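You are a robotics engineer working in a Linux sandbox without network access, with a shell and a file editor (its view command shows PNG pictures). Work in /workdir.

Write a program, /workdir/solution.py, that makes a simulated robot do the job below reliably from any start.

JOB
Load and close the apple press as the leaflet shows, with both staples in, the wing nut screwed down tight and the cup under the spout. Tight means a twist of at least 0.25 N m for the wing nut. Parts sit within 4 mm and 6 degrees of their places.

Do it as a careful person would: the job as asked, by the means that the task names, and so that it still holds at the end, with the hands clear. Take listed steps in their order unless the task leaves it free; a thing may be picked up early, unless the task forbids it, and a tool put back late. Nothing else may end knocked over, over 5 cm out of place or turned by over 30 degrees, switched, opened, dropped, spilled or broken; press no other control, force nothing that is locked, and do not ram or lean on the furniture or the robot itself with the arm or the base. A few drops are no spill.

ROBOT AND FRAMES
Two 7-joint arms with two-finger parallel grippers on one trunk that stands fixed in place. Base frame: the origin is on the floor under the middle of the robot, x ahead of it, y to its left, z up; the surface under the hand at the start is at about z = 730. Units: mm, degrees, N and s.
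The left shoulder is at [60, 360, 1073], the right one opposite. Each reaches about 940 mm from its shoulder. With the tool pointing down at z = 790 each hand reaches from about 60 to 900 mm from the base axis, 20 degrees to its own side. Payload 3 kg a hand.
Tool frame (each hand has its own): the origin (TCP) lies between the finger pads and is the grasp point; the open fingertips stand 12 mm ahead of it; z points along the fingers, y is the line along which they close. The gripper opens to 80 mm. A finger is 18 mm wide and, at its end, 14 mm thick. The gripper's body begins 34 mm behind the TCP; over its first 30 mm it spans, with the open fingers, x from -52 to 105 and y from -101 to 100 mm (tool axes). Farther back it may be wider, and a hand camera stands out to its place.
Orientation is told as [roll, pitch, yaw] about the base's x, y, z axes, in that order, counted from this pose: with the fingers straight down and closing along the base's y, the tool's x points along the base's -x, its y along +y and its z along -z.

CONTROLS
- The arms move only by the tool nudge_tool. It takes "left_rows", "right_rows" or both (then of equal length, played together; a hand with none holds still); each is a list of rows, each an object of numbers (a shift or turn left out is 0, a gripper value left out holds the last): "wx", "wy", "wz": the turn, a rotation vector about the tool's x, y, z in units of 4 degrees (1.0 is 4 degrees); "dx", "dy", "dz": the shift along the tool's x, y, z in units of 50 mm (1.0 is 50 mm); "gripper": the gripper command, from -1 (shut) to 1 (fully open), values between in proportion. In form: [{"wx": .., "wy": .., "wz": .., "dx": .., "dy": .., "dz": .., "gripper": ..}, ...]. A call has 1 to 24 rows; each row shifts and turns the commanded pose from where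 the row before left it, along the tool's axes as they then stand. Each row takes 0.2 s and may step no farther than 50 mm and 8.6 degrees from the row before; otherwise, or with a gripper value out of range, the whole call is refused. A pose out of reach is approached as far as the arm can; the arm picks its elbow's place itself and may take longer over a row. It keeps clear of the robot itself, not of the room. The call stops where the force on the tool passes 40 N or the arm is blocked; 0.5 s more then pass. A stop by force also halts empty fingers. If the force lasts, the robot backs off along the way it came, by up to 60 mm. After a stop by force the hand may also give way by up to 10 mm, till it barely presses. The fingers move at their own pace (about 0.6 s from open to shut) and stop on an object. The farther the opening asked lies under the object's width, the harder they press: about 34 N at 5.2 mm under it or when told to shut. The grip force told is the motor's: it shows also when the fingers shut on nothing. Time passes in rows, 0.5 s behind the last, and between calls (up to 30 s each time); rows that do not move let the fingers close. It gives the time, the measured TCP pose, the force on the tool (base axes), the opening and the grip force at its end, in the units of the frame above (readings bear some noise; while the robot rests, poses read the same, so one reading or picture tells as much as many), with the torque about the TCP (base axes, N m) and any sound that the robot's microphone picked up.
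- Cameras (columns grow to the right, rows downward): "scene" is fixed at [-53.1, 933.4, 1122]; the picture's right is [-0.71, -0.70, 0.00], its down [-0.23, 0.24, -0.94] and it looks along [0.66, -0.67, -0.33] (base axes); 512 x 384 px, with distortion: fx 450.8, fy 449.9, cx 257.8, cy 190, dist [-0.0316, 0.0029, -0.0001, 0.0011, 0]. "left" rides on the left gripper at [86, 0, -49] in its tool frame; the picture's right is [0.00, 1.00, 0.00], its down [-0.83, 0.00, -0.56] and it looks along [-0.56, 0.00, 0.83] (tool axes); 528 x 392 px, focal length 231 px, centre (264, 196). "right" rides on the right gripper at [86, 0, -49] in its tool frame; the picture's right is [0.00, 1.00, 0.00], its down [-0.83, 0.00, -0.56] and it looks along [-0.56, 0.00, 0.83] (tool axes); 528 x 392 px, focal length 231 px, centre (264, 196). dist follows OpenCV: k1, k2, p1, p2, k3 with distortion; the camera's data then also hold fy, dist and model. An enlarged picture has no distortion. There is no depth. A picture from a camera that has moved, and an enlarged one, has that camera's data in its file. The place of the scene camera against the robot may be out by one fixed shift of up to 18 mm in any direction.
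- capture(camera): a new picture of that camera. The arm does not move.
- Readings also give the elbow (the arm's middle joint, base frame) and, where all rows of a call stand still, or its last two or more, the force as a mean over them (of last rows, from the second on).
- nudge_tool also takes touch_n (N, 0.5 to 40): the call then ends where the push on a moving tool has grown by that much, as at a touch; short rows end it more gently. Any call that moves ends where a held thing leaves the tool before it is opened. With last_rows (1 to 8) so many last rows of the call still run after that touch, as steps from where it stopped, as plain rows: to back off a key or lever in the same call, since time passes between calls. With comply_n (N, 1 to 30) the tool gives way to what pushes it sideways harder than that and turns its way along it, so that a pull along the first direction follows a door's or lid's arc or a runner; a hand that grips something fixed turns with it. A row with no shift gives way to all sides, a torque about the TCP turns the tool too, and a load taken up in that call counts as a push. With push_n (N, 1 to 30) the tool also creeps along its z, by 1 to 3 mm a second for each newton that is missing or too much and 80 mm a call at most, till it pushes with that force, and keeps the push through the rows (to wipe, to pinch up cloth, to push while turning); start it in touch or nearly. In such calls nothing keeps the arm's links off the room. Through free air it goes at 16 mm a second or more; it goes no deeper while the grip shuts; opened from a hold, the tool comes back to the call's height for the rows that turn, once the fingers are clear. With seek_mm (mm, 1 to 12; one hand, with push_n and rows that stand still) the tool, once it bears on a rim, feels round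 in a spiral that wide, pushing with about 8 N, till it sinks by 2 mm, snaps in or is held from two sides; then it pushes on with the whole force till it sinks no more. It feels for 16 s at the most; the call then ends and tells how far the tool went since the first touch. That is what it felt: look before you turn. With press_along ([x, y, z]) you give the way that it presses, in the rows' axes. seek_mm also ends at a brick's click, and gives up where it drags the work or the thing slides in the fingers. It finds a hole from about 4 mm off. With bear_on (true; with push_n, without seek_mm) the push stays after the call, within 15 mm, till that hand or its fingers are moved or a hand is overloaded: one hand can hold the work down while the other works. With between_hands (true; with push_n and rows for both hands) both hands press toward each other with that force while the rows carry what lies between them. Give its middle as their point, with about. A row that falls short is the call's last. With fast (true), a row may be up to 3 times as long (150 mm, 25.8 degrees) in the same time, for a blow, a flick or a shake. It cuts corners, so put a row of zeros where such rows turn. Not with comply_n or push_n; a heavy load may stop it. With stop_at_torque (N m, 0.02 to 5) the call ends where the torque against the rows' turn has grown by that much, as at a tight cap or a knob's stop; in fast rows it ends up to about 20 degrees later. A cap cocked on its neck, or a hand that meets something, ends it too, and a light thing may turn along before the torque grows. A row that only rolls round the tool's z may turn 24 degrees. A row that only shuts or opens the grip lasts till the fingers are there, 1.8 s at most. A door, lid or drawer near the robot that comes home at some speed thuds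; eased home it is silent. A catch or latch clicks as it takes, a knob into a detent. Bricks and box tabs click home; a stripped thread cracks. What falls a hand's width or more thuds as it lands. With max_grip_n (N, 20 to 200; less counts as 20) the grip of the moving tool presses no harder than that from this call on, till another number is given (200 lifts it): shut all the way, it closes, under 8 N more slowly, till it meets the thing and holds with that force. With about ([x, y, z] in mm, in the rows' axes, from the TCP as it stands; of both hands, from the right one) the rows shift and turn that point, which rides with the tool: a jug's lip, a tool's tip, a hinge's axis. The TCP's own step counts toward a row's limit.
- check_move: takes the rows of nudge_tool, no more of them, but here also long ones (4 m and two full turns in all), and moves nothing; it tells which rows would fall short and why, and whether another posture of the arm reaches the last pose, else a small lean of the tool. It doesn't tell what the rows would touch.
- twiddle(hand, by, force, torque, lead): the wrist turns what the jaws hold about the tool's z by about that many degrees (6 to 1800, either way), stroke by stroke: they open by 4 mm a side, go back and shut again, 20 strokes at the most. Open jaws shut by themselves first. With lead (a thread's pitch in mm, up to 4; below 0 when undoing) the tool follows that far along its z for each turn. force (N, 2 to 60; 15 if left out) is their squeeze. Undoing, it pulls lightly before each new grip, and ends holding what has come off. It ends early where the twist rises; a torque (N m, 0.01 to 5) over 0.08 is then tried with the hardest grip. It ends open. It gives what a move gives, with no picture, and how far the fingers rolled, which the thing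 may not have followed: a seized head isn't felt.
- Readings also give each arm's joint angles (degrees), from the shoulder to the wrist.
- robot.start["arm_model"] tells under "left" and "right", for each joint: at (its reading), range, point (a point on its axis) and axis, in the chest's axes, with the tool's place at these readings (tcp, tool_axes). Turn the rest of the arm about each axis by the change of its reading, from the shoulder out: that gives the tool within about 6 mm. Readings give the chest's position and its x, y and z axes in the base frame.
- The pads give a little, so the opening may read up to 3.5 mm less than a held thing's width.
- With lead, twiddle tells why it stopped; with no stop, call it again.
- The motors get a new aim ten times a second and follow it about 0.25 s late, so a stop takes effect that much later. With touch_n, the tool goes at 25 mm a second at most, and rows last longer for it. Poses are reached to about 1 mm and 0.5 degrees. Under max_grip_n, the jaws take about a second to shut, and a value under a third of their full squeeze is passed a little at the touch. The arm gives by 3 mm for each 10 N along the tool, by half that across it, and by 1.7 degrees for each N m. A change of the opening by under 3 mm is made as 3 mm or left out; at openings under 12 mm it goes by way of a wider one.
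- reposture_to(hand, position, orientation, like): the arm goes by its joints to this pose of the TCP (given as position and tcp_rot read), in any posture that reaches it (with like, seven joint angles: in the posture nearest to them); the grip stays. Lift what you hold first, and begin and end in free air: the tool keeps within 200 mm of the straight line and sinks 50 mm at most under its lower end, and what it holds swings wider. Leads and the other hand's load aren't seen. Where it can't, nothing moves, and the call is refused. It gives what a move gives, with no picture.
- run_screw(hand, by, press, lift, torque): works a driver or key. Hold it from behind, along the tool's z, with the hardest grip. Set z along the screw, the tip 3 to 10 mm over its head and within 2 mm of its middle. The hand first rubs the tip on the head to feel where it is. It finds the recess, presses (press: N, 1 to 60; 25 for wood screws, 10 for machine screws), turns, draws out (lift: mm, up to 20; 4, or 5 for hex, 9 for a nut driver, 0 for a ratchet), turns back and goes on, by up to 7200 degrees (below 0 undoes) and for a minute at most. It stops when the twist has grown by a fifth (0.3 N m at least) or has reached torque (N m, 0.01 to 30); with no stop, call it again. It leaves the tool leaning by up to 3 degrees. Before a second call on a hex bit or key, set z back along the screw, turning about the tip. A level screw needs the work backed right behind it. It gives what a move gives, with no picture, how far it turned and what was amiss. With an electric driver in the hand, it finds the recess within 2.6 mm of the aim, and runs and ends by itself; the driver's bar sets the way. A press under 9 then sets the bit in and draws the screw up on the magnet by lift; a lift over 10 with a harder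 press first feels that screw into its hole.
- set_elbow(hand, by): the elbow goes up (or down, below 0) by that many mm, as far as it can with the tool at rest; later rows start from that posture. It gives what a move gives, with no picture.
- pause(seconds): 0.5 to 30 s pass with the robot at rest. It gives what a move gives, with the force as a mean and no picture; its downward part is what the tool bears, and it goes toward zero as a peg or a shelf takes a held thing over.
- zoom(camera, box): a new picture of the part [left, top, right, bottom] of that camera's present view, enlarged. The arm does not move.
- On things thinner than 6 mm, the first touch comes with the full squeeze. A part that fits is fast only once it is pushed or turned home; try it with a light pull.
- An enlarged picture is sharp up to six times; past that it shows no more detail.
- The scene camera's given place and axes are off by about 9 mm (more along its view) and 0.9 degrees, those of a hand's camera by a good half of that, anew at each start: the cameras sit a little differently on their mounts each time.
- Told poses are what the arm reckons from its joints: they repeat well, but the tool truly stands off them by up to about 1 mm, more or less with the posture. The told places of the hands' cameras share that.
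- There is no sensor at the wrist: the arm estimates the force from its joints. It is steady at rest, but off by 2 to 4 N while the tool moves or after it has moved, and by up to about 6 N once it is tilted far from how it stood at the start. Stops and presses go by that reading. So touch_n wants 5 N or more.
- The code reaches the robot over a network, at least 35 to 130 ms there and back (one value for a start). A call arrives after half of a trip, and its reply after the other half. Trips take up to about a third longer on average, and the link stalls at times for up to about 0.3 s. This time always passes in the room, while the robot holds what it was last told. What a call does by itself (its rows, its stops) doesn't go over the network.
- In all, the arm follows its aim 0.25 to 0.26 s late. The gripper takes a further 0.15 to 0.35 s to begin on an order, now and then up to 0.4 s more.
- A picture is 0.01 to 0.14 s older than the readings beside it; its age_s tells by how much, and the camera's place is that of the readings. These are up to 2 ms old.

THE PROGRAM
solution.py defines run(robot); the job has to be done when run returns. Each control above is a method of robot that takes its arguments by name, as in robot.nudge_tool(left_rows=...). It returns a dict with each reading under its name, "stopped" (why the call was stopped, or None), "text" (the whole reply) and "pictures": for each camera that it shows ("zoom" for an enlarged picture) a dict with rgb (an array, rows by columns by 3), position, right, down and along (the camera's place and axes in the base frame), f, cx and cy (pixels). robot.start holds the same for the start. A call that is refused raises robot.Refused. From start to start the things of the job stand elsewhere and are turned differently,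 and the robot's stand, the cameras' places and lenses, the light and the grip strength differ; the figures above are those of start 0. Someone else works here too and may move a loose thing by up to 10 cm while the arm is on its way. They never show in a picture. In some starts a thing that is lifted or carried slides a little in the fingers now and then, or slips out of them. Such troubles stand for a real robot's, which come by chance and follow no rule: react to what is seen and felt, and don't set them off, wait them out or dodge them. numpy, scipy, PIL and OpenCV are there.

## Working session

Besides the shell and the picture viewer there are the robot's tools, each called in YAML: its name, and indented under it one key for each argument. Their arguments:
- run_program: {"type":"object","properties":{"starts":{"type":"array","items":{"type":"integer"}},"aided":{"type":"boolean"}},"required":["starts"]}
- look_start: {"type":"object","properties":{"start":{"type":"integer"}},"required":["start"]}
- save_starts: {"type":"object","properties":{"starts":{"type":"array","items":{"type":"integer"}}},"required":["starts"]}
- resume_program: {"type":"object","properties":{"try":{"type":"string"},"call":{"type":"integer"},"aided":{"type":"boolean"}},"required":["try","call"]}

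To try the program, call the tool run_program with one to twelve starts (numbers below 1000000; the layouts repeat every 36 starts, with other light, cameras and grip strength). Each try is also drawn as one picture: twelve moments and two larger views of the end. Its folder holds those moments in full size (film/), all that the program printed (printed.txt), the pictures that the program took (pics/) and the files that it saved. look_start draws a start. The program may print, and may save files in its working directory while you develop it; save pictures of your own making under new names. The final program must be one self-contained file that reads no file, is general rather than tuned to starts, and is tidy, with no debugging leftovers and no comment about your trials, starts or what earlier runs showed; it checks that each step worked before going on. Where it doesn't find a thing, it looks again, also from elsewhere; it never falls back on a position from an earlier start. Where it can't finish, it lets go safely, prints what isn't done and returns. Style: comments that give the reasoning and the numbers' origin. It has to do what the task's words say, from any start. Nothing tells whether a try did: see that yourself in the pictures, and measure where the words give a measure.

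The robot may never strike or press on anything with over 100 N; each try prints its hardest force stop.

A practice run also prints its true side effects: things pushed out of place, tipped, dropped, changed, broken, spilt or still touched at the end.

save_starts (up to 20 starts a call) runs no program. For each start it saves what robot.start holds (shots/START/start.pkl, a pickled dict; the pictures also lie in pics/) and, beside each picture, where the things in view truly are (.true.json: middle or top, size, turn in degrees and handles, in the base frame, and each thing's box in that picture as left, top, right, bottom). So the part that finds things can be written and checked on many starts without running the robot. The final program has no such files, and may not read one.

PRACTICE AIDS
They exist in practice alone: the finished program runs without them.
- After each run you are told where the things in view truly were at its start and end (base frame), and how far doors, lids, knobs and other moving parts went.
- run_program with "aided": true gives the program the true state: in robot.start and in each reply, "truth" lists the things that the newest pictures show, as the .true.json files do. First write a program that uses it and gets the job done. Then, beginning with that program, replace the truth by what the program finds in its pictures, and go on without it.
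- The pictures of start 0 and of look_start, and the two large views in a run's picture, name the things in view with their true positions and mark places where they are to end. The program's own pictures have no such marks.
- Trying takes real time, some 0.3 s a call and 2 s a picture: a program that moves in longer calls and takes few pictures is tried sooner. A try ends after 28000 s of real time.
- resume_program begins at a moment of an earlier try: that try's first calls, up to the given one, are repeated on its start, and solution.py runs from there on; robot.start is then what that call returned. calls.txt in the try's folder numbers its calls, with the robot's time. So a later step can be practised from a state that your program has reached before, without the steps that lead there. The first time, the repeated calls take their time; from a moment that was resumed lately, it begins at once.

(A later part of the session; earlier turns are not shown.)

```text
5 12 bag:l25/1.5 bag:l35/2.3 bask:l45/3.2 bask:l45/3.8 stap:l0/0.1 stap:l20/0.7 boar:l0/0.5 boar:l0/1.0 bloc:l45/1.5 bloc:l45/1.6 bloc:l20/1.1 bloc:l20/1.5 thru:l-20/0.5 WING[take 0.0 give 0.0] cup:l-28/3.9
6 13 bag:l15/1.6 bag:l15/1.9 bask:l45/3.4 bask:l45/4.3 stap:l0/0.4 stap:l20/0.8 boar:l0/0.7 boar:l20/1.1 bloc:l35/1.4 bloc:l45/1.7 bloc:l20/1.4 bloc:l-20/1.4 thru:r0/0.3 wing:r0/0.2 cup:l58/4.2
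7 12 bag:l25/1.5 bag:l35/2.3 bask:l45/3.9 bask:l45/5.1 stap:l0/0.2 stap:l20/1.1 boar:l0/0.5 boar:r0/1.6 bloc:l45/1.5 bloc:l35/2.3 bloc:l20/1.3 bloc:l-20/1.5 thru:r0/0.3 wing:r0/0.2 cup:l58/2.7
8 11 bag:l-25/1.7 bag:l-15/1.9 bask:l45/3.4 bask:l45/3.5 stap:l0/0.1 stap:l40/1.7 boar:l0/0.5 boar:r0/1.5 bloc:l45/1.7 bloc:l45/3.3 bloc:l-20/1.4 bloc:l45/4.0 thru:r0/0.4 wing:r0/0.2 cup:l-28/1.2
9 12 bag:l25/1.5 bag:l15/2.4 bask:l45/3.2 bask:l45/4.4 stap:l0/0.1 stap:l20/0.7 boar:l0/0.6 boar:l35/2.5 bloc:l35/1.2 bloc:l35/2.3 bloc:l20/1.3 bloc:l20/1.4 thru:l-20/0.7 WING[take 0.0 give 0.0] cup:l58/2.6
10 11 bag:l-15/1.6 BAG[take 3.8 give 0.0] bask:l45/3.5 bask:l45/3.8 stap:l0/0.5 stap:l20/0.8 boar:l0/0.7 BOAR[take 0.4 give 0.0] bloc:l45/1.6 bloc:l35/1.8 bloc:l20/2.4 bloc:l20/1.1 thru:r20/0.7 wing:r0/1.1 cup:l-28/1.0
11 12 bag:l25/1.5 bag:l15/4.4 bask:l45/3.4 bask:l45/5.5 stap:l0/0.2 stap:l40/1.5 boar:r0/0.6 boar:r0/1.3 bloc:l35/1.5 bloc:l35/3.0 bloc:r-20/1.4 bloc:l-20/1.5 thru:r0/0.3 wing:r0/0.2 cup:l-28/2.8
12 13 bag:l25/1.5 bag:l15/1.6 bask:l45/3.3 bask:l45/3.9 stap:l0/0.1 stap:l20/0.7 boar:l0/0.5 boar:l0/1.1 bloc:l35/1.7 bloc:l45/2.1 bloc:l20/1.4 bloc:l20/1.4 thru:r0/0.4 wing:r0/0.2 cup:l-28/2.2
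13 12 bag:l15/2.0 BAG[take 2.7 give 0.0] bask:l45/3.5 bask:l45/3.8 stap:l0/0.5 stap:l20/0.8 boar:l0/0.8 BOAR[take 0.4 give 0.0] bloc:l35/1.7 bloc:l45/1.7 bloc:l-20/1.6 bloc:l20/3.2 thru:r-20/0.5 WING[take 0.0 give 0.0] CUP[take 0.0 give 0.3]
14 13 bag:l-15/1.7 bag:l25/5.3 bask:l45/3.9 bask:l45/4.8 stap:l0/0.1 stap:l20/0.7 boar:l0/0.6 boar:l0/1.4 bloc:l35/1.5 bloc:r35/2.7 bloc:l20/1.3 bloc:r-20/2.8 thru:l-20/0.7 WING[take 0.0 give 0.0] cup:l58/3.6
15 13 bag:l25/1.4 BAG[take 2.6 give 0.0] bask:l45/4.4 bask:l45/5.0 stap:l0/0.4 stap:l0/0.6 boar:r20/1.4 boar:r35/2.6 bloc:l35/2.0 bloc:r45/2.1 bloc:l-20/1.6 bloc:r20/1.9 thru:r0/0.2 wing:r0/0.2 cup:r-28/1.6
16 13 bag:l25/1.7 BAG[take 0.3 give 0.0] bask:l45/3.5 bask:l45/4.3 stap:l0/0.5 stap:l20/0.9 boar:l0/0.8 BOAR[take 0.5 give 0.0] bloc:l45/1.4 bloc:l45/1.8 bloc:l20/1.2 bloc:l-20/1.3 thru:r0/0.3 wing:r0/0.2 cup:l-28/1.5
17 14 bag:l25/1.6 BAG[take 2.7 give 0.0] bask:l45/3.4 bask:l45/4.4 stap:l0/0.5 stap:l0/0.5 boar:l0/0.8 boar:r0/1.1 bloc:l35/1.4 bloc:l45/1.8 bloc:r20/1.2 bloc:r20/1.4 thru:l0/0.1 wing:r0/0.2 cup:l58/6.3
18 13 bag:l-25/1.7 bag:l15/2.0 bask:l45/4.1 bask:l45/4.4 stap:l0/0.1 stap:l20/0.7 boar:l0/0.5 boar:l0/1.0 bloc:l45/1.4 bloc:l35/2.3 bloc:l20/1.3 bloc:l45/3.0 thru:l0/0.1 WING[take 0.0 give 0.0] cup:l58/2.7
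19 12 bag:l-15/1.4 bag:l35/2.5 bask:l45/3.5 bask:l45/10.5 stap:l0/0.3 stap:l0/0.6 boar:l0/0.8 BOAR[take 0.0 give 0.0] bloc:l45/1.6 bloc:l-20/2.5 bloc:l20/1.5 bloc:l-20/1.6 thru:r-20/0.8 WING[take 0.0 give 0.0] CUP[take 0.0 give 0.2]
20 13 bag:l25/1.8 bag:l15/1.9 bask:l45/3.7 bask:l45/3.9 stap:l0/0.4 boar:l0/0.8 boar:r0/1.1 bloc:l45/1.7 bloc:l45/1.8 bloc:r-20/1.3 bloc:r20/1.6 thru:r0/0.3 wing:r0/0.2 cup:l-28/1.1
21 11 bag:l25/1.8 bag:l-25/1.9 bask:l45/4.1 bask:l45/6.3 stap:l0/0.5 stap:l20/0.8 boar:l0/0.7 boar:l45/2.3 bloc:l45/1.5 bloc:l35/1.7 bloc:r-20/1.5 bloc:l45/2.3 thru:r0/0.3 wing:l0/0.2 CUP[take 0.3 give 0.4]
22 11 bag:l25/1.7 BAG[take 6.3 give 0.0] bask:l45/3.4 bask:l45/5.9 stap:l0/0.1 stap:l40/2.1 boar:r0/0.7 boar:r0/1.5 bloc:l35/1.3 bloc:r35/2.0 bloc:r20/1.2 bloc:r35/2.0 thru:r0/0.3 wing:r0/0.2 cup:l58/2.8
23 12 bag:l25/1.8 bag:l15/2.9 bask:l45/4.2 bask:l45/4.5 stap:l0/0.4 stap:l0/0.7 boar:l0/0.8 BOAR[take 0.0 give 0.2] bloc:l35/1.4 bloc:l45/1.8 bloc:l20/1.3 bloc:l-20/1.6 thru:r-20/0.7 WING[take 0.0 give 0.0] cup:l-15/2.4
24 11 bag:l-15/1.4 BAG[take 99.0 give 0.0] bask:l45/4.1 bask:l45/4.5 stap:l0/0.3 stap:l20/1.1 boar:l0/0.8 BOAR[take 0.4 give 0.0] bloc:l45/1.6 bloc:l45/2.2 bloc:l20/1.3 bloc:l20/1.4 thru:l0/0.1 WING[take 0.0 give 0.0] CUP[take 0.0 give 99.0]
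25 11 bag:l25/1.6 bag:l-25/1.7 bask:l45/3.3 bask:l45/4.8 stap:l0/0.1 stap:l20/0.8 boar:l0/0.5 boar:r0/2.4 bloc:l35/1.4 bloc:l45/1.6 bloc:l20/1.3 bloc:r45/2.8 thru:r-20/0.7 WING[take 0.0 give 0.0] cup:l58/2.7
26 10 bag:l25/1.5 bag:l-15/4.7 bask:l45/3.5 bask:l45/3.5 stap:l0/0.2 stap:l20/0.8 boar:l0/0.5 boar:l0/2.0 bloc:l45/1.4 bloc:l35/2.3 bloc:l-20/1.4 bloc:r-20/1.6 thru:l0/0.2 WING[take 0.0 give 0.0] cup:l58/3.5
27 12 bag:l25/1.4 bag:l-15/2.0 bask:l45/3.4 bask:l45/3.4 stap:l0/0.2 stap:l40/1.5 boar:l20/0.9 boar:r0/1.6 bloc:l35/2.2 bloc:r35/3.0 bloc:r-20/1.4 bloc:l20/2.2 thru:r0/0.2 wing:l0/0.1 cup:l-28/1.1
28 11 bag:l25/1.5 bag:l15/2.9 bask:l45/3.7 bask:l45/4.3 stap:l0/0.2 STAP[take 1.4 give 0.0] boar:l0/0.5 boar:l35/5.6 bloc:l45/1.6 bloc:l45/2.8 bloc:r-20/1.4 bloc:l20/1.6 thru:r-20/0.7 WING[take 0.0 give 0.0] cup:l58/3.2
29 11 bag:l15/3.0 BAG[take 3.4 give 0.1] bask:l45/3.3 bask:l45/7.6 stap:l0/0.1 stap:l40/1.9 boar:r0/1.4 boar:r45/2.3 bloc:l35/1.5 bloc:r35/3.3 bloc:l20/1.4 bloc:r-20/1.5 thru:r0/0.3 wing:r0/0.2 cup:r-28/1.4
30 12 bag:l-25/1.6 bag:l25/1.6 bask:l45/3.4 bask:l45/5.2 stap:l0/0.4 stap:l20/1.3 boar:r0/1.2 boar:l20/1.7 bloc:l45/1.4 bloc:l45/1.6 bloc:r-20/1.3 BLOC[take 99.0 give 0.0] thru:r0/0.4 wing:r0/0.3 cup:l-28/0.8
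31 13 bag:l15/1.6 bag:l25/2.3 bask:l45/3.4 bask:l45/5.5 stap:l0/0.3 stap:l20/4.8 boar:l0/0.8 BOAR[take 0.0 give 0.0] bloc:l35/1.7 bloc:r-20/2.6 bloc:r20/1.2 bloc:l20/1.4 thru:l0/0.1 wing:r0/0.3 cup:l-28/1.4
32 11 bag:l-25/1.2 bag:l15/1.7 bask:l45/3.6 bask:l45/3.9 stap:l0/0.4 stap:l0/0.5 boar:l0/0.8 boar:r0/1.1 bloc:l35/1.9 bloc:l35/2.0 bloc:l-20/1.4 bloc:l45/3.1 thru:r0/0.3 wing:r0/0.2
33 12 bag:l35/1.9 BAG[take 6.8 give 0.1] bask:l45/3.4 bask:l45/4.4 stap:l0/0.2 stap:l20/0.9 boar:l0/0.5 BOAR[take 0.4 give 0.1] bloc:l35/1.6 bloc:r35/1.8 bloc:l20/1.5 bloc:l20/2.9 thru:r-20/1.2 WING[take 0.0 give 0.0] cup:l58/3.7
34 12 bag:l25/1.5 BAG[take 2.5 give 0.1] bask:l45/4.4 bask:l45/4.5 stap:l0/0.2 stap:l20/0.8 boar:l0/0.5 boar:l35/2.7 bloc:l45/1.8 bloc:l45/2.9 bloc:l20/1.3 bloc:l20/1.4 thru:r-20/0.7 WING[take 0.0 give 0.0] cup:l58/3.8
35 12 bag:l25/1.6 BAG[take 6.2 give 0.1] bask:l45/4.1 bask:l45/5.0 stap:l0/0.1 stap:l20/1.0 boar:l0/0.5 boar:r0/1.6 bloc:l35/1.6 bloc:l45/1.6 bloc:r-20/1.8 bloc:r35/2.7 thru:r20/0.7 wing:r0/2.2 cup:r-28/1.3
```

```bash
cd /workdir; ls; wc -l dev/src/*.py dev/*.py; cat dev/build.sh; cat dev/src/10_geometry.py
```

```text
__pycache__
dev
pics
runs
shots
solution.py
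start0
tmp
  178 dev/src/10_geometry.py
  231 dev/src/20_parts.py
  264 dev/src/30_planning.py
   17 dev/e1.py
   81 dev/geo.py
   13 dev/lay.py
   56 dev/lib0.py
   82 dev/meas.py
  673 dev/press.py
 1595 total
#!/bin/bash
cd /workdir; cat dev/src/*.py > dev/press.py; cat dev/press.py $1 > solution.py; python3 -m py_compile solution.py
"""Loads and closes the apple press with two arms, guided by the hand cameras.

The parts are found in a survey of the table and measured by fitting solid models to
the edges in the pictures. A planner picks hand and grip for each part; the screw
stands high above most places, so the hand mostly has to lean. A part that no grip
takes straight to its place is put down on a free spot first. Each part is looked at
before the grip, in the hand, and in its place. Units: mm, degrees, N.
"""
import itertools

import cv2
import numpy as np
from numpy.linalg import inv, norm
from scipy.spatial import ConvexHull
from scipy.spatial.transform import Rotation

HANDS = ("left", "right")
TABLE = 730.0  # height of the table, from the task


class Trouble(Exception):
    """A step did not work; the text tells what was seen or felt."""


# ---------------------------------------------------------------- frames and solids

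def rot(vector):
    return Rotation.from_rotvec(vector, degrees=True).as_matrix()


def rotvec(matrix):
    return Rotation.from_matrix(matrix).as_rotvec(degrees=True)


def frame(position=(0, 0, 0), axes=np.eye(3)):
    pose = np.eye(4)
    pose[:3, :3], pose[:3, 3] = axes, position
    return pose


def upright(x, y, z, yaw):
    return frame((x, y, z), rot([0, 0, yaw]))


def twist(step):
    """The frame for three shifts and three turns."""
    return frame(step[:3], rot(step[3:6]))


def apply(pose, points):
    return np.asarray(points, float) @ pose[:3, :3].T + pose[:3, 3]


def shifted(pose, x=0.0, y=0.0, z=0.0):
    return frame((x, y, z)) @ pose


def at_height(pose, z):
    return shifted(pose, z=z - pose[2, 3])


def yaw_of(pose):
    return np.degrees(np.arctan2(pose[1, 0] - pose[0, 1], pose[0, 0] + pose[1, 1]))


def tilt_of(pose):
    return np.degrees(np.arccos(np.clip(pose[2, 2], -1, 1)))


def wrap(angle, period=360.0):
    return (angle + period / 2) % period - period / 2


def between(start, end, share):
    turn = rot(share * rotvec(end[:3, :3] @ start[:3, :3].T))
    return frame(start[:3, 3] + share * (end[:3, 3] - start[:3, 3]), turn @ start[:3, :3])


def apart(first, second):
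    """Distance and angle between two frames."""
    return norm(first[:3, 3] - second[:3, 3]), norm(rotvec(first[:3, :3].T @ second[:3, :3]))


def box(x0, x1, y0, y1, z0, z1):
    return np.array(list(itertools.product((x0, x1), (y0, y1), (z0, z1))), float)


def arc(radius, z, first, last, count, x=0.0, y=0.0):
    angle = np.radians(np.linspace(first, last, count))
    return np.c_[x + radius * np.cos(angle), y + radius * np.sin(angle), np.full(count, float(z))]


def circle(radius, z, x=0.0, y=0.0, count=36):
    return arc(radius, z, 0, 360 - 360 / count, count, x, y)


def lathe(profile, x=0.0, y=0.0, count=36):
    return np.vstack([circle(radius, z, x, y, count) for radius, z in profile])


def segment(radius, chord, z, count=19):
    """The outline of the part of a disc that lies beyond y = chord."""
    first = np.degrees(np.arcsin(chord / radius))
    return arc(radius, z, first, 180 - first, count)


class Solid:
    """The convex hull of some points; a plain one hides things but shows no edges."""

    def __init__(self, points, plain=False):
        hull = ConvexHull(points)
        faces = hull.equations
        self.corners = hull.points[hull.vertices]
        self.triangles = hull.points[hull.simplices]
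        self.planes = faces[np.unique(np.round(faces, 4), axis=0, return_index=True)[1]]
        self.middle = self.corners.mean(0)
        self.radius = norm(self.corners - self.middle, axis=1).max()
        edges = [[*hull.points[np.delete(hull.simplices[i], k)], faces[i, :3], faces[j, :3]]
                 for i in range(len(faces)) for k, j in enumerate(hull.neighbors[i])
                 if j > i and faces[i, :3] @ faces[j, :3] < 0.99999 and not plain]
        self.edges = np.array(edges).reshape(-1, 4, 3)  # two ends, two face normals

    def surface(self, gap):
        """Points all over the solid, about gap apart."""
        points = []
        for a, b, c in self.triangles:
            count = int(np.ceil(max(norm(a - b), norm(b - c), norm(c - a)) / gap)) * 2
            i, j = np.tril_indices(count + 1)
            points.append(a + np.outer(i, b - a) / count + np.outer(j, c - b) / count)
        points = np.vstack([self.corners] + points)
        keep = np.unique(np.round(points / gap), axis=0, return_index=True)[1]
        return points[np.union1d(keep, np.arange(len(self.corners)))]


class Shape:
    """Convex solids, and closed lines drawn on their level faces (holes, rims, the cup's ring)."""

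    def __init__(self, solids, lines=()):
        self.solids = solids
        self.corners = np.vstack([solid.corners for solid in solids])
        self.middle = (self.corners.min(0) + self.corners.max(0)) / 2
        self.radius = norm(self.corners - self.middle, axis=1).max()
        drawn = [np.stack([line, np.roll(line, 1, 0), 0 * line + [0, 0, 1], 0 * line], 1) for line in lines]
        self.edges = np.vstack([solid.edges for solid in solids] + drawn)

    def surface(self, gap):
        return np.vstack([solid.surface(gap) for solid in self.solids])

    def hides(self, eye, points, swell=-0.15):
        """Which points lie behind the shape, grown by swell, as seen from the eye."""
        hidden = np.zeros(len(points), bool)
        length = norm(points - eye, axis=1)
        rays = (points - eye) / length[:, None]
        for solid in self.solids:
            middle = solid.middle - eye
            near = np.flatnonzero(~hidden & (middle @ middle - (rays @ middle) ** 2 < (solid.radius + 5) ** 2))
            if len(near):
                slope = rays[near] @ solid.planes[:, :3].T + 1e-12
                reach = (swell - solid.planes[:, :3] @ eye - solid.planes[:, 3]) / slope
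                enters = np.where(slope < 0, reach, 0).max(1)
                leaves = np.where(slope > 0, reach, np.inf).min(1)
                hidden[near] = enters < np.minimum(leaves, length[near] - 0.4)
        return hidden

    def outline(self, eye, gap):
        """Points gap apart on the silhouette and the creases in sight, with their directions."""
        a, b, first, second = self.edges.transpose(1, 0, 2)
        front, back = ((eye - a) * first).sum(1) > 0, ((eye - a) * second).sum(1) > 0
        shown = np.flatnonzero((front != back) | (front & ((first * second).sum(1) < 0.7)))
        length = norm(b - a, axis=1)[shown]
        ends = np.cumsum(length)
        along = np.arange(gap / 2, length.sum(), gap)
        k = np.minimum(np.searchsorted(ends, along), len(ends) - 1)
        direction = (b - a)[shown[k]] / length[k, None]
        points = b[shown[k]] - direction * (ends[k] - along)[:, None]
        seen = ~self.hides(eye, points)
        return points[seen], direction[seen]
```

```bash
cd /workdir; cat dev/src/20_parts.py
```

```text
# ---------------------------------------------------------------- the parts
# Sizes are measured in enlarged pictures of the parts. Each frame lies on the part's
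# foot; for half-round parts in the middle of the full circle, the part towards +y.
# The stand's frame lies on the table under the screw, x towards the spout.

BASE_TOP, TRAY_FLOOR, DISC_TOP, SCREW_TOP = 15.0, 74.0, 79.0, 248.0
BAG_HEIGHT, BASKET_HEIGHT, LUG_TOP = 74.0, 88.0, 73.0
BOARD_THICKNESS, BLOCK_HEIGHT, PLATE_HEIGHT = 12.0, 22.0, 20.0
STAVE_PITCH, HOLE_X, HOLE_Y, RING_X = 16.16, 95.0, 12.0, 146.8
PRONG, HOLDER_TOP, HOLDER_SEAT = 30.0, 34.0, 31.0


def stand_shape():
    return Shape([Solid(box(-110, 190, -110, 110, 0, BASE_TOP)),
                  Solid(lathe([(103.7, 72), (103.7, 89.3)], count=48)),
                  Solid(box(102, 130, -11.8, 11.8, 70, 89.3)),
                  Solid(lathe([(7.3, DISC_TOP), (7.3, SCREW_TOP - 2), (5.3, SCREW_TOP)], count=20))],
                 [circle(27.9, BASE_TOP + 0.2, RING_X), circle(32.1, BASE_TOP + 0.2, RING_X),
                  circle(100, 89.5, count=48)])


def bag_shape():
    profile = [(69, 18, 0), (71.5, 15.8, 6), (72, 15, 20), (72, 15, 54), (71.3, 15.5, 66), (67, 16.8, 71),
               (62, 20, BAG_HEIGHT)]
    return Shape([Solid(np.vstack([segment(*ring) for ring in profile]))])


def basket_shape():
    staves = [Solid(apply(upright(0, 0, 0, 90 + k * STAVE_PITCH), box(76, 83.7, -8.8, 8.8, 0, BASKET_HEIGHT - 0.4)))
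              for k in range(-5, 6)]
    lugs = [Solid(box(84, 104.2, 4.2, 19.7, 58, LUG_TOP) * [side, 1, 1]) for side in (1, -1)]
    return Shape(staves + lugs, [circle(3.4, LUG_TOP + 0.2, side * HOLE_X, HOLE_Y, 16) for side in (1, -1)])


def staple_shape():
    prongs = [Solid(lathe([(0.8, 0), (2.5, 5), (2.5, PRONG)], y=side * HOLE_Y, count=12)) for side in (1, -1)]
    return Shape(prongs + [Solid(box(-4, 4, -16, 16, PRONG, PRONG + 6)),
                           Solid(box(-2.5, 2.5, -11, 11, PRONG + 6, PRONG + 30))])


def holder_shape():
    return Shape([Solid(box(-18, 18, -55, 55, 0, HOLDER_TOP)), Solid(box(-28, 28, -57, 57, 0, 4))])


def board_shape():
    plank = np.vstack([segment(73.5, 2, z) for z in (0, BOARD_THICKNESS)])
    return Shape([Solid(plank), Solid(box(-19.6, 19.6, 32.4, 47.6, BOARD_THICKNESS, 28))])


def block_shape():
    return Shape([Solid(box(-12, 12, -50, 50, 0, BLOCK_HEIGHT))])


def plate_shape():
    return Shape([Solid(lathe([(44, 0), (44, 6)])), Solid(lathe([(17, 6), (17, PLATE_HEIGHT)]))],
                 [circle(9, PLATE_HEIGHT + 0.2)])


def nut_shape():
    wings = [Solid(lathe([(radius, side * a), (radius, side * b)], count=16)[:, [2, 0, 1]] + [0, 0, 18])
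             for side in (1, -1) for radius, a, b in ((5.6, 17, 45), (8.4, 45, 58))]
    return Shape([Solid(lathe([(18, 0), (18, 30)]))] + wings, [circle(8, 30.2)])


def cup_shape():
    return Shape([Solid(lathe([(23.4, 0), (27, 44)]))], [circle(24.2, 44.2)])


def leaflet_shape():
    # A card that leans back on a prop; x runs along its lower edge, y backwards.
    return Shape([Solid(np.vstack([box(-180, 180, -60, -57, 0, 0), box(-180, 180, 57, 60, 266, 266)])),
                  Solid(np.vstack([box(-170, 170, -50, 100, 0, 0), box(-170, 170, 58, 60, 255, 255)]), plain=True)])


# ---------------------------------------------------------------- the gripper and its grips

DOWN = np.diag([-1.0, 1.0, -1.0])  # the tool's axes at roll = pitch = yaw = 0
CAMERA = frame((86, 0, -49), Rotation.from_matrix([[0, -0.827, -0.562], [1, 0, 0], [0, -0.562, 0.827]]).as_matrix())

# Tool frame; from the task's figures and from pictures taken by the other hand.
# A finger's y counts from its pad.
FINGER = Shape([Solid(box(-9, 9, 0, 14, -9, 12)),
                Solid(np.vstack([box(-9, 9, 6, 14, -9, -9), box(-10.5, 10.5, 8, 26, -35, -25)]))])
HOUSING = Shape([Solid(np.vstack([box(-19, 19, -102, 101, -35, -35), box(-25, 25, -104, 101, -112, -112)])),
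                 Solid(box(-52, -28, -17, 17, -77, -40)),
                 Solid(box(74, 108, -14, 14, -70, -33)),
                 Solid(np.vstack([box(74, 80, -5, 5, -68, -56), box(22, 28, -5, 5, -108, -96)])),
                 Solid(lathe([(46, -105), (46, -260)], count=12)),
                 Solid(box(-40, 40, -90, -40, -152, -108))])
FINGER_POINTS, HOUSING_POINTS = FINGER.surface(4), HOUSING.surface(9)


def finger_points(opening):
    one = FINGER_POINTS + [0, opening / 2, 0]
    return np.vstack([one, one * [1, -1, 1]])


def tool_axes(heading, lean, roll=0.0):
    """The hand leans towards the heading, the camera on its upper side; below 0 away from it."""
    return rot([0, 0, heading]) @ rot([roll, 0, 0]) @ rot([0, lean, 0]) @ DOWN


class Grip:
    """A way to hold a part: the tool's frame in the part's. Low cost means a surer hold."""

    def __init__(self, x, y, tip, heading, lean, width, cost=0.0, roll=0.0):
        # tip is the height of the fingers' lowest corner: 12 mm ahead of the TCP, 9 mm aside.
        depth = 12 * np.cos(np.radians(lean)) + 9 * abs(np.sin(np.radians(lean)))
        self.tool = frame((x, y, tip + depth), tool_axes(heading, lean, roll))
        self.width, self.lean, self.roll = width, lean, roll
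        self.cost = cost + abs(lean) / 60 + abs(roll) / 5


def bag_grips():
    # Across the bag. At the press the inner finger has to pass the screw, hence off the middle.
    for x, heading, lean in itertools.product((0, 26, -26), (0, 180), (0, 15, -15, 25, -25, 35, 45)):
        back = np.sqrt(72 ** 2 - max(abs(x) - 9, 0) ** 2)
        for roll in (0,) if x else (0, 12, -12, 22, -22):
            yield Grip(x, (15 + back) / 2, 46 + max(lean - 30, 0) / 4, heading, lean, back - 15, abs(x) / 40, roll)


def basket_grips():
    # On the top of one stave; the middle ones carry the half in balance.
    for k, flip, lean in itertools.product(range(-4, 5), (0, 180), (0, -25, 25, 45, 52)):
        x, y, _ = apply(upright(0, 0, 0, k * STAVE_PITCH), [0, 80, 0])
        yield Grip(x, y, BASKET_HEIGHT - (17 if lean > 40 else 20), k * STAVE_PITCH + flip, lean, 8, 0.15 * k * k)


def staple_grips():
    # By the tab's narrow sides the gripper's long body passes beside the screw.
    for x, heading, lean in itertools.product((2, -2), (0, 180), (0, -15, 20, 40)):
        yield Grip(x, 0, PRONG + 11, heading, lean, 22)
    for heading, lean in itertools.product((90, -90), (0, -25, 25, 45)):
        yield Grip(0, 0, PRONG + 11, heading, lean, 5, 1.0)


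def board_grips():
    # By the handle, lengthwise or across.
    for flip, lean in itertools.product((0, 180), (0, -20, 20, -35, 35, 45)):
        yield Grip(0, 40, BOARD_THICKNESS + 2, 90 + flip, lean, 39.5)
        for x in (0, 10, -10):
            yield Grip(x, 40, BOARD_THICKNESS + 2, flip, lean, 15.5, 0.2 + abs(x) / 40)


def block_grips():
    for y, heading, lean in itertools.product((0, 14, -14, 26, -26), (90, -90), (0, -20, 20, -35, 35, 45)):
        yield Grip(0, y, 3, heading, lean, 24, abs(y) / 40)


def plate_grips():
    for heading, lean in itertools.product(range(0, 360, 30), (0, -20, 20, 35)):
        yield Grip(0, 0, 7.5, heading, lean, 34)


def nut_grips():
    # By the hub, with the wings passing out between the fingers.
    for heading, lean in itertools.product((0, 180), (0, -20, 20, -35, 35)):
        yield Grip(0, 0, 9, heading, lean, 36)


def cup_grips():
    for heading, lean in itertools.product(range(0, 360, 30), (0, -15, -28, 20, 40, 58)):
        yield Grip(0, 0, 19, heading, lean, 52.5)


class Kind:
    """A sort of part. period: the turn after which it looks the same, 0 if it is round."""

    def __init__(self, name, shape, count, period, grips=()):
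        self.name, self.shape, self.count, self.period = name, shape, count, period
        self.grips = list(grips)
        self.points = shape.surface(9)


STAND = Kind("stand", stand_shape(), 1, 360)
LEAFLET = Kind("leaflet", leaflet_shape(), 1, 360)
HOLDER = Kind("staple holder", holder_shape(), 1, 180)
BAG = Kind("bag", bag_shape(), 2, 360, bag_grips())
BASKET = Kind("basket half", basket_shape(), 2, 360, basket_grips())
STAPLE = Kind("staple", staple_shape(), 2, 180, staple_grips())
BOARD = Kind("board", board_shape(), 2, 360, board_grips())
BLOCK = Kind("block", block_shape(), 4, 180, block_grips())
PLATE = Kind("thrust plate", plate_shape(), 1, 0, plate_grips())
NUT = Kind("wing nut", nut_shape(), 1, 180, nut_grips())
CUP = Kind("cup", cup_shape(), 1, 0, cup_grips())


class Thing:
    """A part and where it is believed to be; place is set once it sits on the press."""

    def __init__(self, kind, pose):
        self.kind, self.pose, self.place = kind, pose, None

    def middle(self):
        return apply(self.pose, self.kind.shape.middle)


class Place:
    """Where a part goes, in the stand's frame.

    It comes in level from the offset entry, at the height rise above the place, and
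    then sinks. fall is how far it may be let drop where the fingers find no room.
    """

    def __init__(self, kind, pose, entry=(0, 0), rise=20.0, fall=0.0, period=None):
        self.kind, self.pose, self.entry, self.rise, self.fall = kind, pose, entry, rise, fall
        self.period = kind.period if period is None else period

    def poses(self):
        return [self.pose @ upright(0, 0, 0, yaw) for yaw in range(0, 360, self.period or 30)]


def leaflet_steps():
    """The leaflet's steps 2 to 10; x and y are scaled off its view from above."""
    boards = DISC_TOP + BAG_HEIGHT
    lower = boards + BOARD_THICKNESS
    upper = lower + BLOCK_HEIGHT
    plate = upper + BLOCK_HEIGHT
    sides = (1, -1)
    return [[Place(BAG, upright(0, 0, DISC_TOP, 90 - 90 * s), (0, 45 * s), 25) for s in sides],
            [Place(BASKET, upright(0, 0, TRAY_FLOOR, 90 - 90 * s), (0, 60 * s), 30, fall=14) for s in sides],
            [Place(STAPLE, upright(HOLE_X * s, 0, TRAY_FLOOR + LUG_TOP - PRONG, 0), (15 * s, 0), PRONG + 8)
             for s in sides],
            [Place(BOARD, upright(0, 0, boards, 90 - 90 * s), (0, 40 * s), 42) for s in sides],
            [Place(BLOCK, upright(40 * s, 0, lower, 0), (20 * s, 0), 28) for s in sides],
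            [Place(BLOCK, upright(0, 30 * s, upper, 90), (0, 25 * s), 15) for s in sides],
            [Place(PLATE, upright(0, 0, plate, 0), rise=SCREW_TOP - plate + 8)],
            [Place(NUT, upright(0, 0, SCREW_TOP - 2, 0), rise=10, period=0)],
            [Place(CUP, upright(RING_X, 0, BASE_TOP, 0), (30, 0), 4)]]
```

```bash
cd /workdir; cat dev/src/30_planning.py
```

```text
# ---------------------------------------------------------------- reach and room

class Arm:
    """The arm's kinematics from robot.start["arm_model"], for many postures at a time."""

    def __init__(self, start, hand):
        model = start["arm_model"][hand]
        chest = frame(start["chest position"], np.array(start["chest axes"]).T)
        self.at = np.array(model["at"], float)
        self.low, self.high = np.array(model["range"], float).T
        self.low[3] = 36  # the elbow's bend at which the arm is fully stretched
        self.points = apply(chest, model["point"])
        self.axes = np.array(model["axis"]) @ chest[:3, :3].T
        self.axes /= norm(self.axes, axis=1)[:, None]
        self.tool = chest @ frame(model["tcp"], Rotation.from_matrix(np.array(model["tool_axes"]).T).as_matrix())
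        self.shoulder = self.points[0]
        self.easy = np.array([0, 10, 0, 110, 0, 70, (self.low[6] + self.high[6]) / 2])

    def forward(self, joints):
        """The tool's frame, and a point and the direction of each joint's axis."""
        turn, shift = np.tile(np.eye(3), (len(joints), 1, 1)), np.zeros((len(joints), 3))
        points, axes = [], []
        for point, axis, angle in zip(self.points, self.axes, np.radians(joints - self.at).T):
            points.append(turn @ point + shift)
            axes.append(turn @ axis)
            cross = np.cross(np.eye(3), axis)
            turn = turn @ (np.eye(3) + np.sin(angle)[:, None, None] * cross
                           + (1 - np.cos(angle))[:, None, None] * (cross @ cross))
            shift = points[-1] - turn @ point
        tool = np.tile(np.eye(4), (len(joints), 1, 1))
        tool[:, :3, :3], tool[:, :3, 3] = turn @ self.tool[:3, :3], turn @ self.tool[:3, 3] + shift
        return tool, np.stack(points, 1), np.stack(axes, 1)

    def approach(self, joints, goals, rounds, relax=0.0):
        """Damped least squares towards the goals; relax eases the posture meanwhile.

        Gives the joints and what is left of the way in mm (a degree counts as 5 mm).
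        """
        for left in range(rounds, -1, -1):
            tool, points, axes = self.forward(joints)
            turn = Rotation.from_matrix(goals[:, :3, :3] @ tool[:, :3, :3].transpose(0, 2, 1)).as_rotvec()
            error = np.hstack([(goals[:, :3, 3] - tool[:, :3, 3]) / 300, turn])
            if left == 0:
                return joints, 300 * norm(error, axis=1)
            jacobian = np.concatenate([np.cross(axes, tool[:, None, :3, 3] - points) / 300, axes], 2)
            stuck = np.minimum(joints - self.low, self.high - joints) < 0.5
            pull = np.zeros_like(joints)
            if left > 3:
                near = np.clip(25 - (joints - self.low), 0, 25) - np.clip(25 - (self.high - joints), 0, 25)
                pull = relax * np.radians((self.easy - joints) * [0.1, 0.3, 1, 0, 0.15, 0.1, 0] + near)
            weighted = jacobian * np.where(stuck, 0.1, 1)[..., None]
            wanted = error - np.einsum("nji,nj->ni", jacobian, pull)
            gram = jacobian.transpose(0, 2, 1) @ weighted + 3e-4 * np.eye(6)
            step = np.degrees(pull + (weighted @ np.linalg.solve(gram, wanted[..., None]))[..., 0])
            step *= np.minimum(1, 20 / (np.abs(step).max(1, keepdims=True) + 1e-9))
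            joints = np.clip(joints + step, self.low, self.high)

    def strain(self, joints, miss):
        """0 for an easy posture, more towards the joints' ends, infinite for a pose out of reach."""
        room = np.minimum(joints - self.low, self.high - joints)
        tight = (np.clip(1 - room / [25, 25, 25, 22, 25, 25, 25], 0, 1) ** 2).max(-1)
        elbow_out = np.abs(np.sin(np.radians(joints[..., 1])) * np.sin(np.radians(joints[..., 2])))
        cost = 3 * tight + 1.5 * elbow_out + (joints[..., 4] / 120) ** 2
        return np.where((miss < 1.5) & (room.min(-1) > 1.5), cost, np.inf)

    def solve(self, goals):
        """An elbow-up posture for each goal, and its strain."""
        goals = np.asarray(goals)
        wrist = goals[:, :3, 3] - 207 * goals[:, :3, 2] - self.shoulder
        bearing = np.degrees(np.arctan2(wrist[:, 1], wrist[:, 0]))
        heading = np.degrees(np.arctan2(goals[:, 1, 1] * 0 - goals[:, 0, 1], goals[:, 1, 1]))
        seed = np.tile(self.easy, (len(goals), 1))
        seed[:, 0] = bearing * np.sign(self.axes[0, 2])
        seed[:, 6] += wrap((heading - bearing) * np.sign(self.axes[6, 2]) - self.easy[6])
        joints, miss = self.approach(np.clip(seed, self.low + 5, self.high - 5), goals, 30, relax=0.3)
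        return joints, self.strain(joints, miss)

    def follow(self, joints, paths):
        """The postures along paths of frames, moving as little as the robot's own control does."""
        postures, strains = [], []
        for goals in np.asarray(paths).transpose(1, 0, 2, 3):
            joints, miss = self.approach(joints, goals, 3)
            postures.append(joints)
            strains.append(self.strain(joints, miss))
        return np.stack(postures, 1), np.max(strains, 0)


class Relief:
    """The heights of all things over a grid. Grips come and go vertically, so this is all they need."""

    CELL = 2.0
    CORNER = np.array([-200.0, -1100.0])
    SHAPE = (750, 1250)

    def __init__(self, things):
        self.heights = np.full(self.SHAPE, TABLE, np.float32)
        self.grown = {}
        for thing in things:
            for solid in thing.kind.shape.solids:
                self.add(solid, thing.pose)

    def add(self, solid, pose):
        cells = (apply(pose, solid.corners)[:, :2] - self.CORNER) / self.CELL
        low = np.clip(np.floor(cells.min(0)).astype(int), 0, self.SHAPE)
        high = np.clip(np.ceil(cells.max(0)).astype(int) + 1, 0, self.SHAPE)
        grid = np.mgrid[low[0]:high[0], low[1]:high[1]].transpose(1, 2, 0) * self.CELL + self.CORNER
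        planes = solid.planes @ inv(pose)
        level = -(grid @ planes[:, :2].T + planes[:, 3]) / (planes[:, 2] + 1e-9)
        top, bottom = level[..., planes[:, 2] >= -1e-9].min(-1), level[..., planes[:, 2] < -1e-9].max(-1)
        patch = self.heights[low[0]:high[0], low[1]:high[1]]
        np.maximum(patch, np.where(top >= bottom, top, 0), out=patch, casting="unsafe")

    def clearance(self, poses, points, margin):
        """For each pose, how high its points stay above all that is within margin of them sideways."""
        if margin not in self.grown:
            size = 2 * int(round(margin / self.CELL)) + 1
            self.grown[margin] = cv2.dilate(self.heights, cv2.getStructuringElement(cv2.MORPH_ELLIPSE, (size, size)))
        gaps = []
        for pose in poses:
            moved = apply(pose, points)
            i, j = np.clip(np.rint((moved[:, :2] - self.CORNER) / self.CELL), 0, np.subtract(self.SHAPE, 1)).T
            gaps.append((moved[:, 2] - self.grown[margin][i.astype(int), j.astype(int)]).min())
        return np.array(gaps)

    def crowding(self, tool, opening, sag=0.0):
        """0 where the hand has ample room, more where it has little, infinite where it does not fit."""
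        if (self.clearance([tool], finger_points(opening), 0)[0] < 0.5 - sag
                or self.clearance([tool], HOUSING_POINTS, 2)[0] < 2 - sag):
            return np.inf
        tight = [self.clearance([tool], finger_points(opening), 2)[0] < 0.5 - sag,
                 self.clearance([tool], HOUSING_POINTS, 6)[0] < 4 - sag,
                 self.clearance([tool], HOUSING_POINTS, 12)[0] < 4 - sag]
        return float(np.dot(tight, [1.0, 1.0, 0.4]))


# ---------------------------------------------------------------- planning a transfer

HOVER = 60.0  # the look before a grip is taken from this far above it
RELEASE = 8.0  # the jaws open by this much to let go
OPENINGS = (26.0, 12.0)  # and by this much more than the part's width to take it


class Goal:
    """A pose for the part, with the way in to it in the base frame; place is None on the table."""

    def __init__(self, pose, place=None, stand=None):
        self.pose, self.place = pose, place
        self.entry = stand[:3, :2] @ place.entry if place else np.zeros(3)
        self.rise = place.rise if place else 20.0
        self.fall = place.fall if place else 0.0

    def above(self):
        return shifted(self.pose, z=self.rise)

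    def outside(self):
        return shifted(self.above(), *self.entry)


class Plan:
    """One transfer: a hand takes a thing with a grip and carries it to a goal."""

    def __init__(self, hand, thing, grip, opening, goal, cost):
        self.hand, self.thing, self.grip, self.opening, self.goal, self.cost = hand, thing, grip, opening, goal, cost
        self.joints = self.path = None


def level_way(start, end, turn, count=12):
    """Frames on a straight line, turning about the vertical by about turn degrees."""
    rest = upright(0, 0, 0, -turn) @ end
    return [frame(start[:3, 3] + share * (end[:3, 3] - start[:3, 3]),
                  rot([0, 0, share * turn]) @ between(start, rest, share)[:3, :3])
            for share in np.linspace(0, 1, count + 1)]


def turns_between(start, end):
    """The turns about the vertical that lead from one tool frame to the other, the short one first."""
    turn = yaw_of(frame(axes=end[:3, :3] @ start[:3, :3].T))
    return [turn] + ([turn - np.sign(turn) * 360] if abs(turn) > 25 else [])


def way_over(relief, start, end, turn, load):
    """Up, level and down again, 16 mm clear of all things with the hand and the points of its load."""
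    points = np.vstack([HOUSING_POINTS, load])
    height = max(start[2, 3], end[2, 3])
    steps = int(max(norm(end[:2, 3] - start[:2, 3]) / 25, abs(turn) / 10)) + 2
    level = level_way(at_height(start, height), at_height(end, height), turn, steps)
    height += max(0, 16 - relief.clearance(level, points, 16).min())
    return level_way(at_height(start, height), at_height(end, height), turn) + [end]


class Planner:
    def __init__(self, arms):
        self.arms = arms

    def reachable(self, options, tools):
        """The options that a hand reaches, as (hand, option, cost); an option ends in its cost."""
        if not options:
            return []
        strains = {hand: np.max([arm.solve(poses)[1] for poses in tools], 0) for hand, arm in self.arms.items()}
        return [(hand, option, option[-1] + strain)
                for hand in HANDS for option, strain in zip(options, strains[hand]) if np.isfinite(strain)]

    def takes(self, pose, grips, relief):
        """{(hand, grip): (opening, cost)} for the grips that fit a part at this pose."""
        options = []
        for grip in grips:
            # A rolled grip meets the part with the pads' edges, so it needs the full opening.
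            for extra in OPENINGS:
                opening = 80.0 if grip.roll else min(80.0, grip.width + extra)
                cost = relief.crowding(pose @ grip.tool, opening, sag=abs(grip.roll))
                if np.isfinite(cost):
                    options.append((grip, opening, grip.cost + cost + (OPENINGS[0] - extra) / 20))
                    break
        tools = [[shifted(pose @ option[0].tool, z=z) for option in options] for z in (0, HOVER)]
        return {(hand, option[0]): (option[1], cost) for hand, option, cost in self.reachable(options, tools)}

    def gives(self, kind, goals, grips, relief):
        """{(hand, grip): [(goal, cost)]} for the grips that can put a part down at a goal."""
        options = []
        for goal, grip in itertools.product(goals, grips):
            if goal.place and (grip.roll or (kind is NUT and grip.lean)):
                continue
            tool = goal.pose @ grip.tool
            cost = relief.crowding(shifted(tool, z=goal.fall), grip.width + RELEASE)
            if np.isfinite(cost):
                options.append((goal, grip, cost))
        tools = [[goal.pose @ grip.tool for goal, grip, _ in options],
                 [shifted(goal.outside() @ grip.tool, z=30) for goal, grip, _ in options]]
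        found = {}
        for hand, (goal, grip, _), cost in self.reachable(options, tools):
            found.setdefault((hand, grip), []).append((goal, cost))
        return found

    def route(self, plans, relief, tries=40):
        """Those of the cheapest plans whose whole path the arm can follow, the best first."""
        routed = []
        for hand, arm in self.arms.items():
            tried, paths = [], []
            for plan in sorted((plan for plan in plans if plan.hand == hand), key=lambda plan: plan.cost)[:tries]:
                held = plan.grip.tool
                take, give = plan.thing.pose @ held, plan.goal.outside() @ held
                load = np.vstack([apply(inv(held), plan.thing.kind.points), finger_points(plan.grip.width)])
                for turn in turns_between(take, give):
                    way = way_over(relief(plan.thing), shifted(take, z=HOVER), give, turn, load)
                    paths.append([shifted(take, z=HOVER), take, between(take, way[0], 0.5)] + way
                                 + [plan.goal.above() @ held, plan.goal.pose @ held])
                    tried.append((plan, turn))
            if not paths:
                continue
            joints, _ = arm.solve([path[0] for path in paths])
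            postures, strains = arm.follow(joints, paths)
            for (plan, turn), path, start, strain in zip(tried, paths, joints, strains):
                if np.isfinite(strain):
                    best = Plan(hand, plan.thing, plan.grip, plan.opening, plan.goal,
                                plan.cost + strain + abs(turn) / 360)
                    best.joints, best.path, best.turn = start, path, turn
                    routed.append(best)
        return sorted(routed, key=lambda plan: plan.cost)

    @staticmethod
    def pair(thing, takes, gives):
        return [Plan(hand, thing, grip, opening, goal, cost + more)
                for (hand, grip), (opening, cost) in takes.items() for goal, more in gives.get((hand, grip), [])]
```

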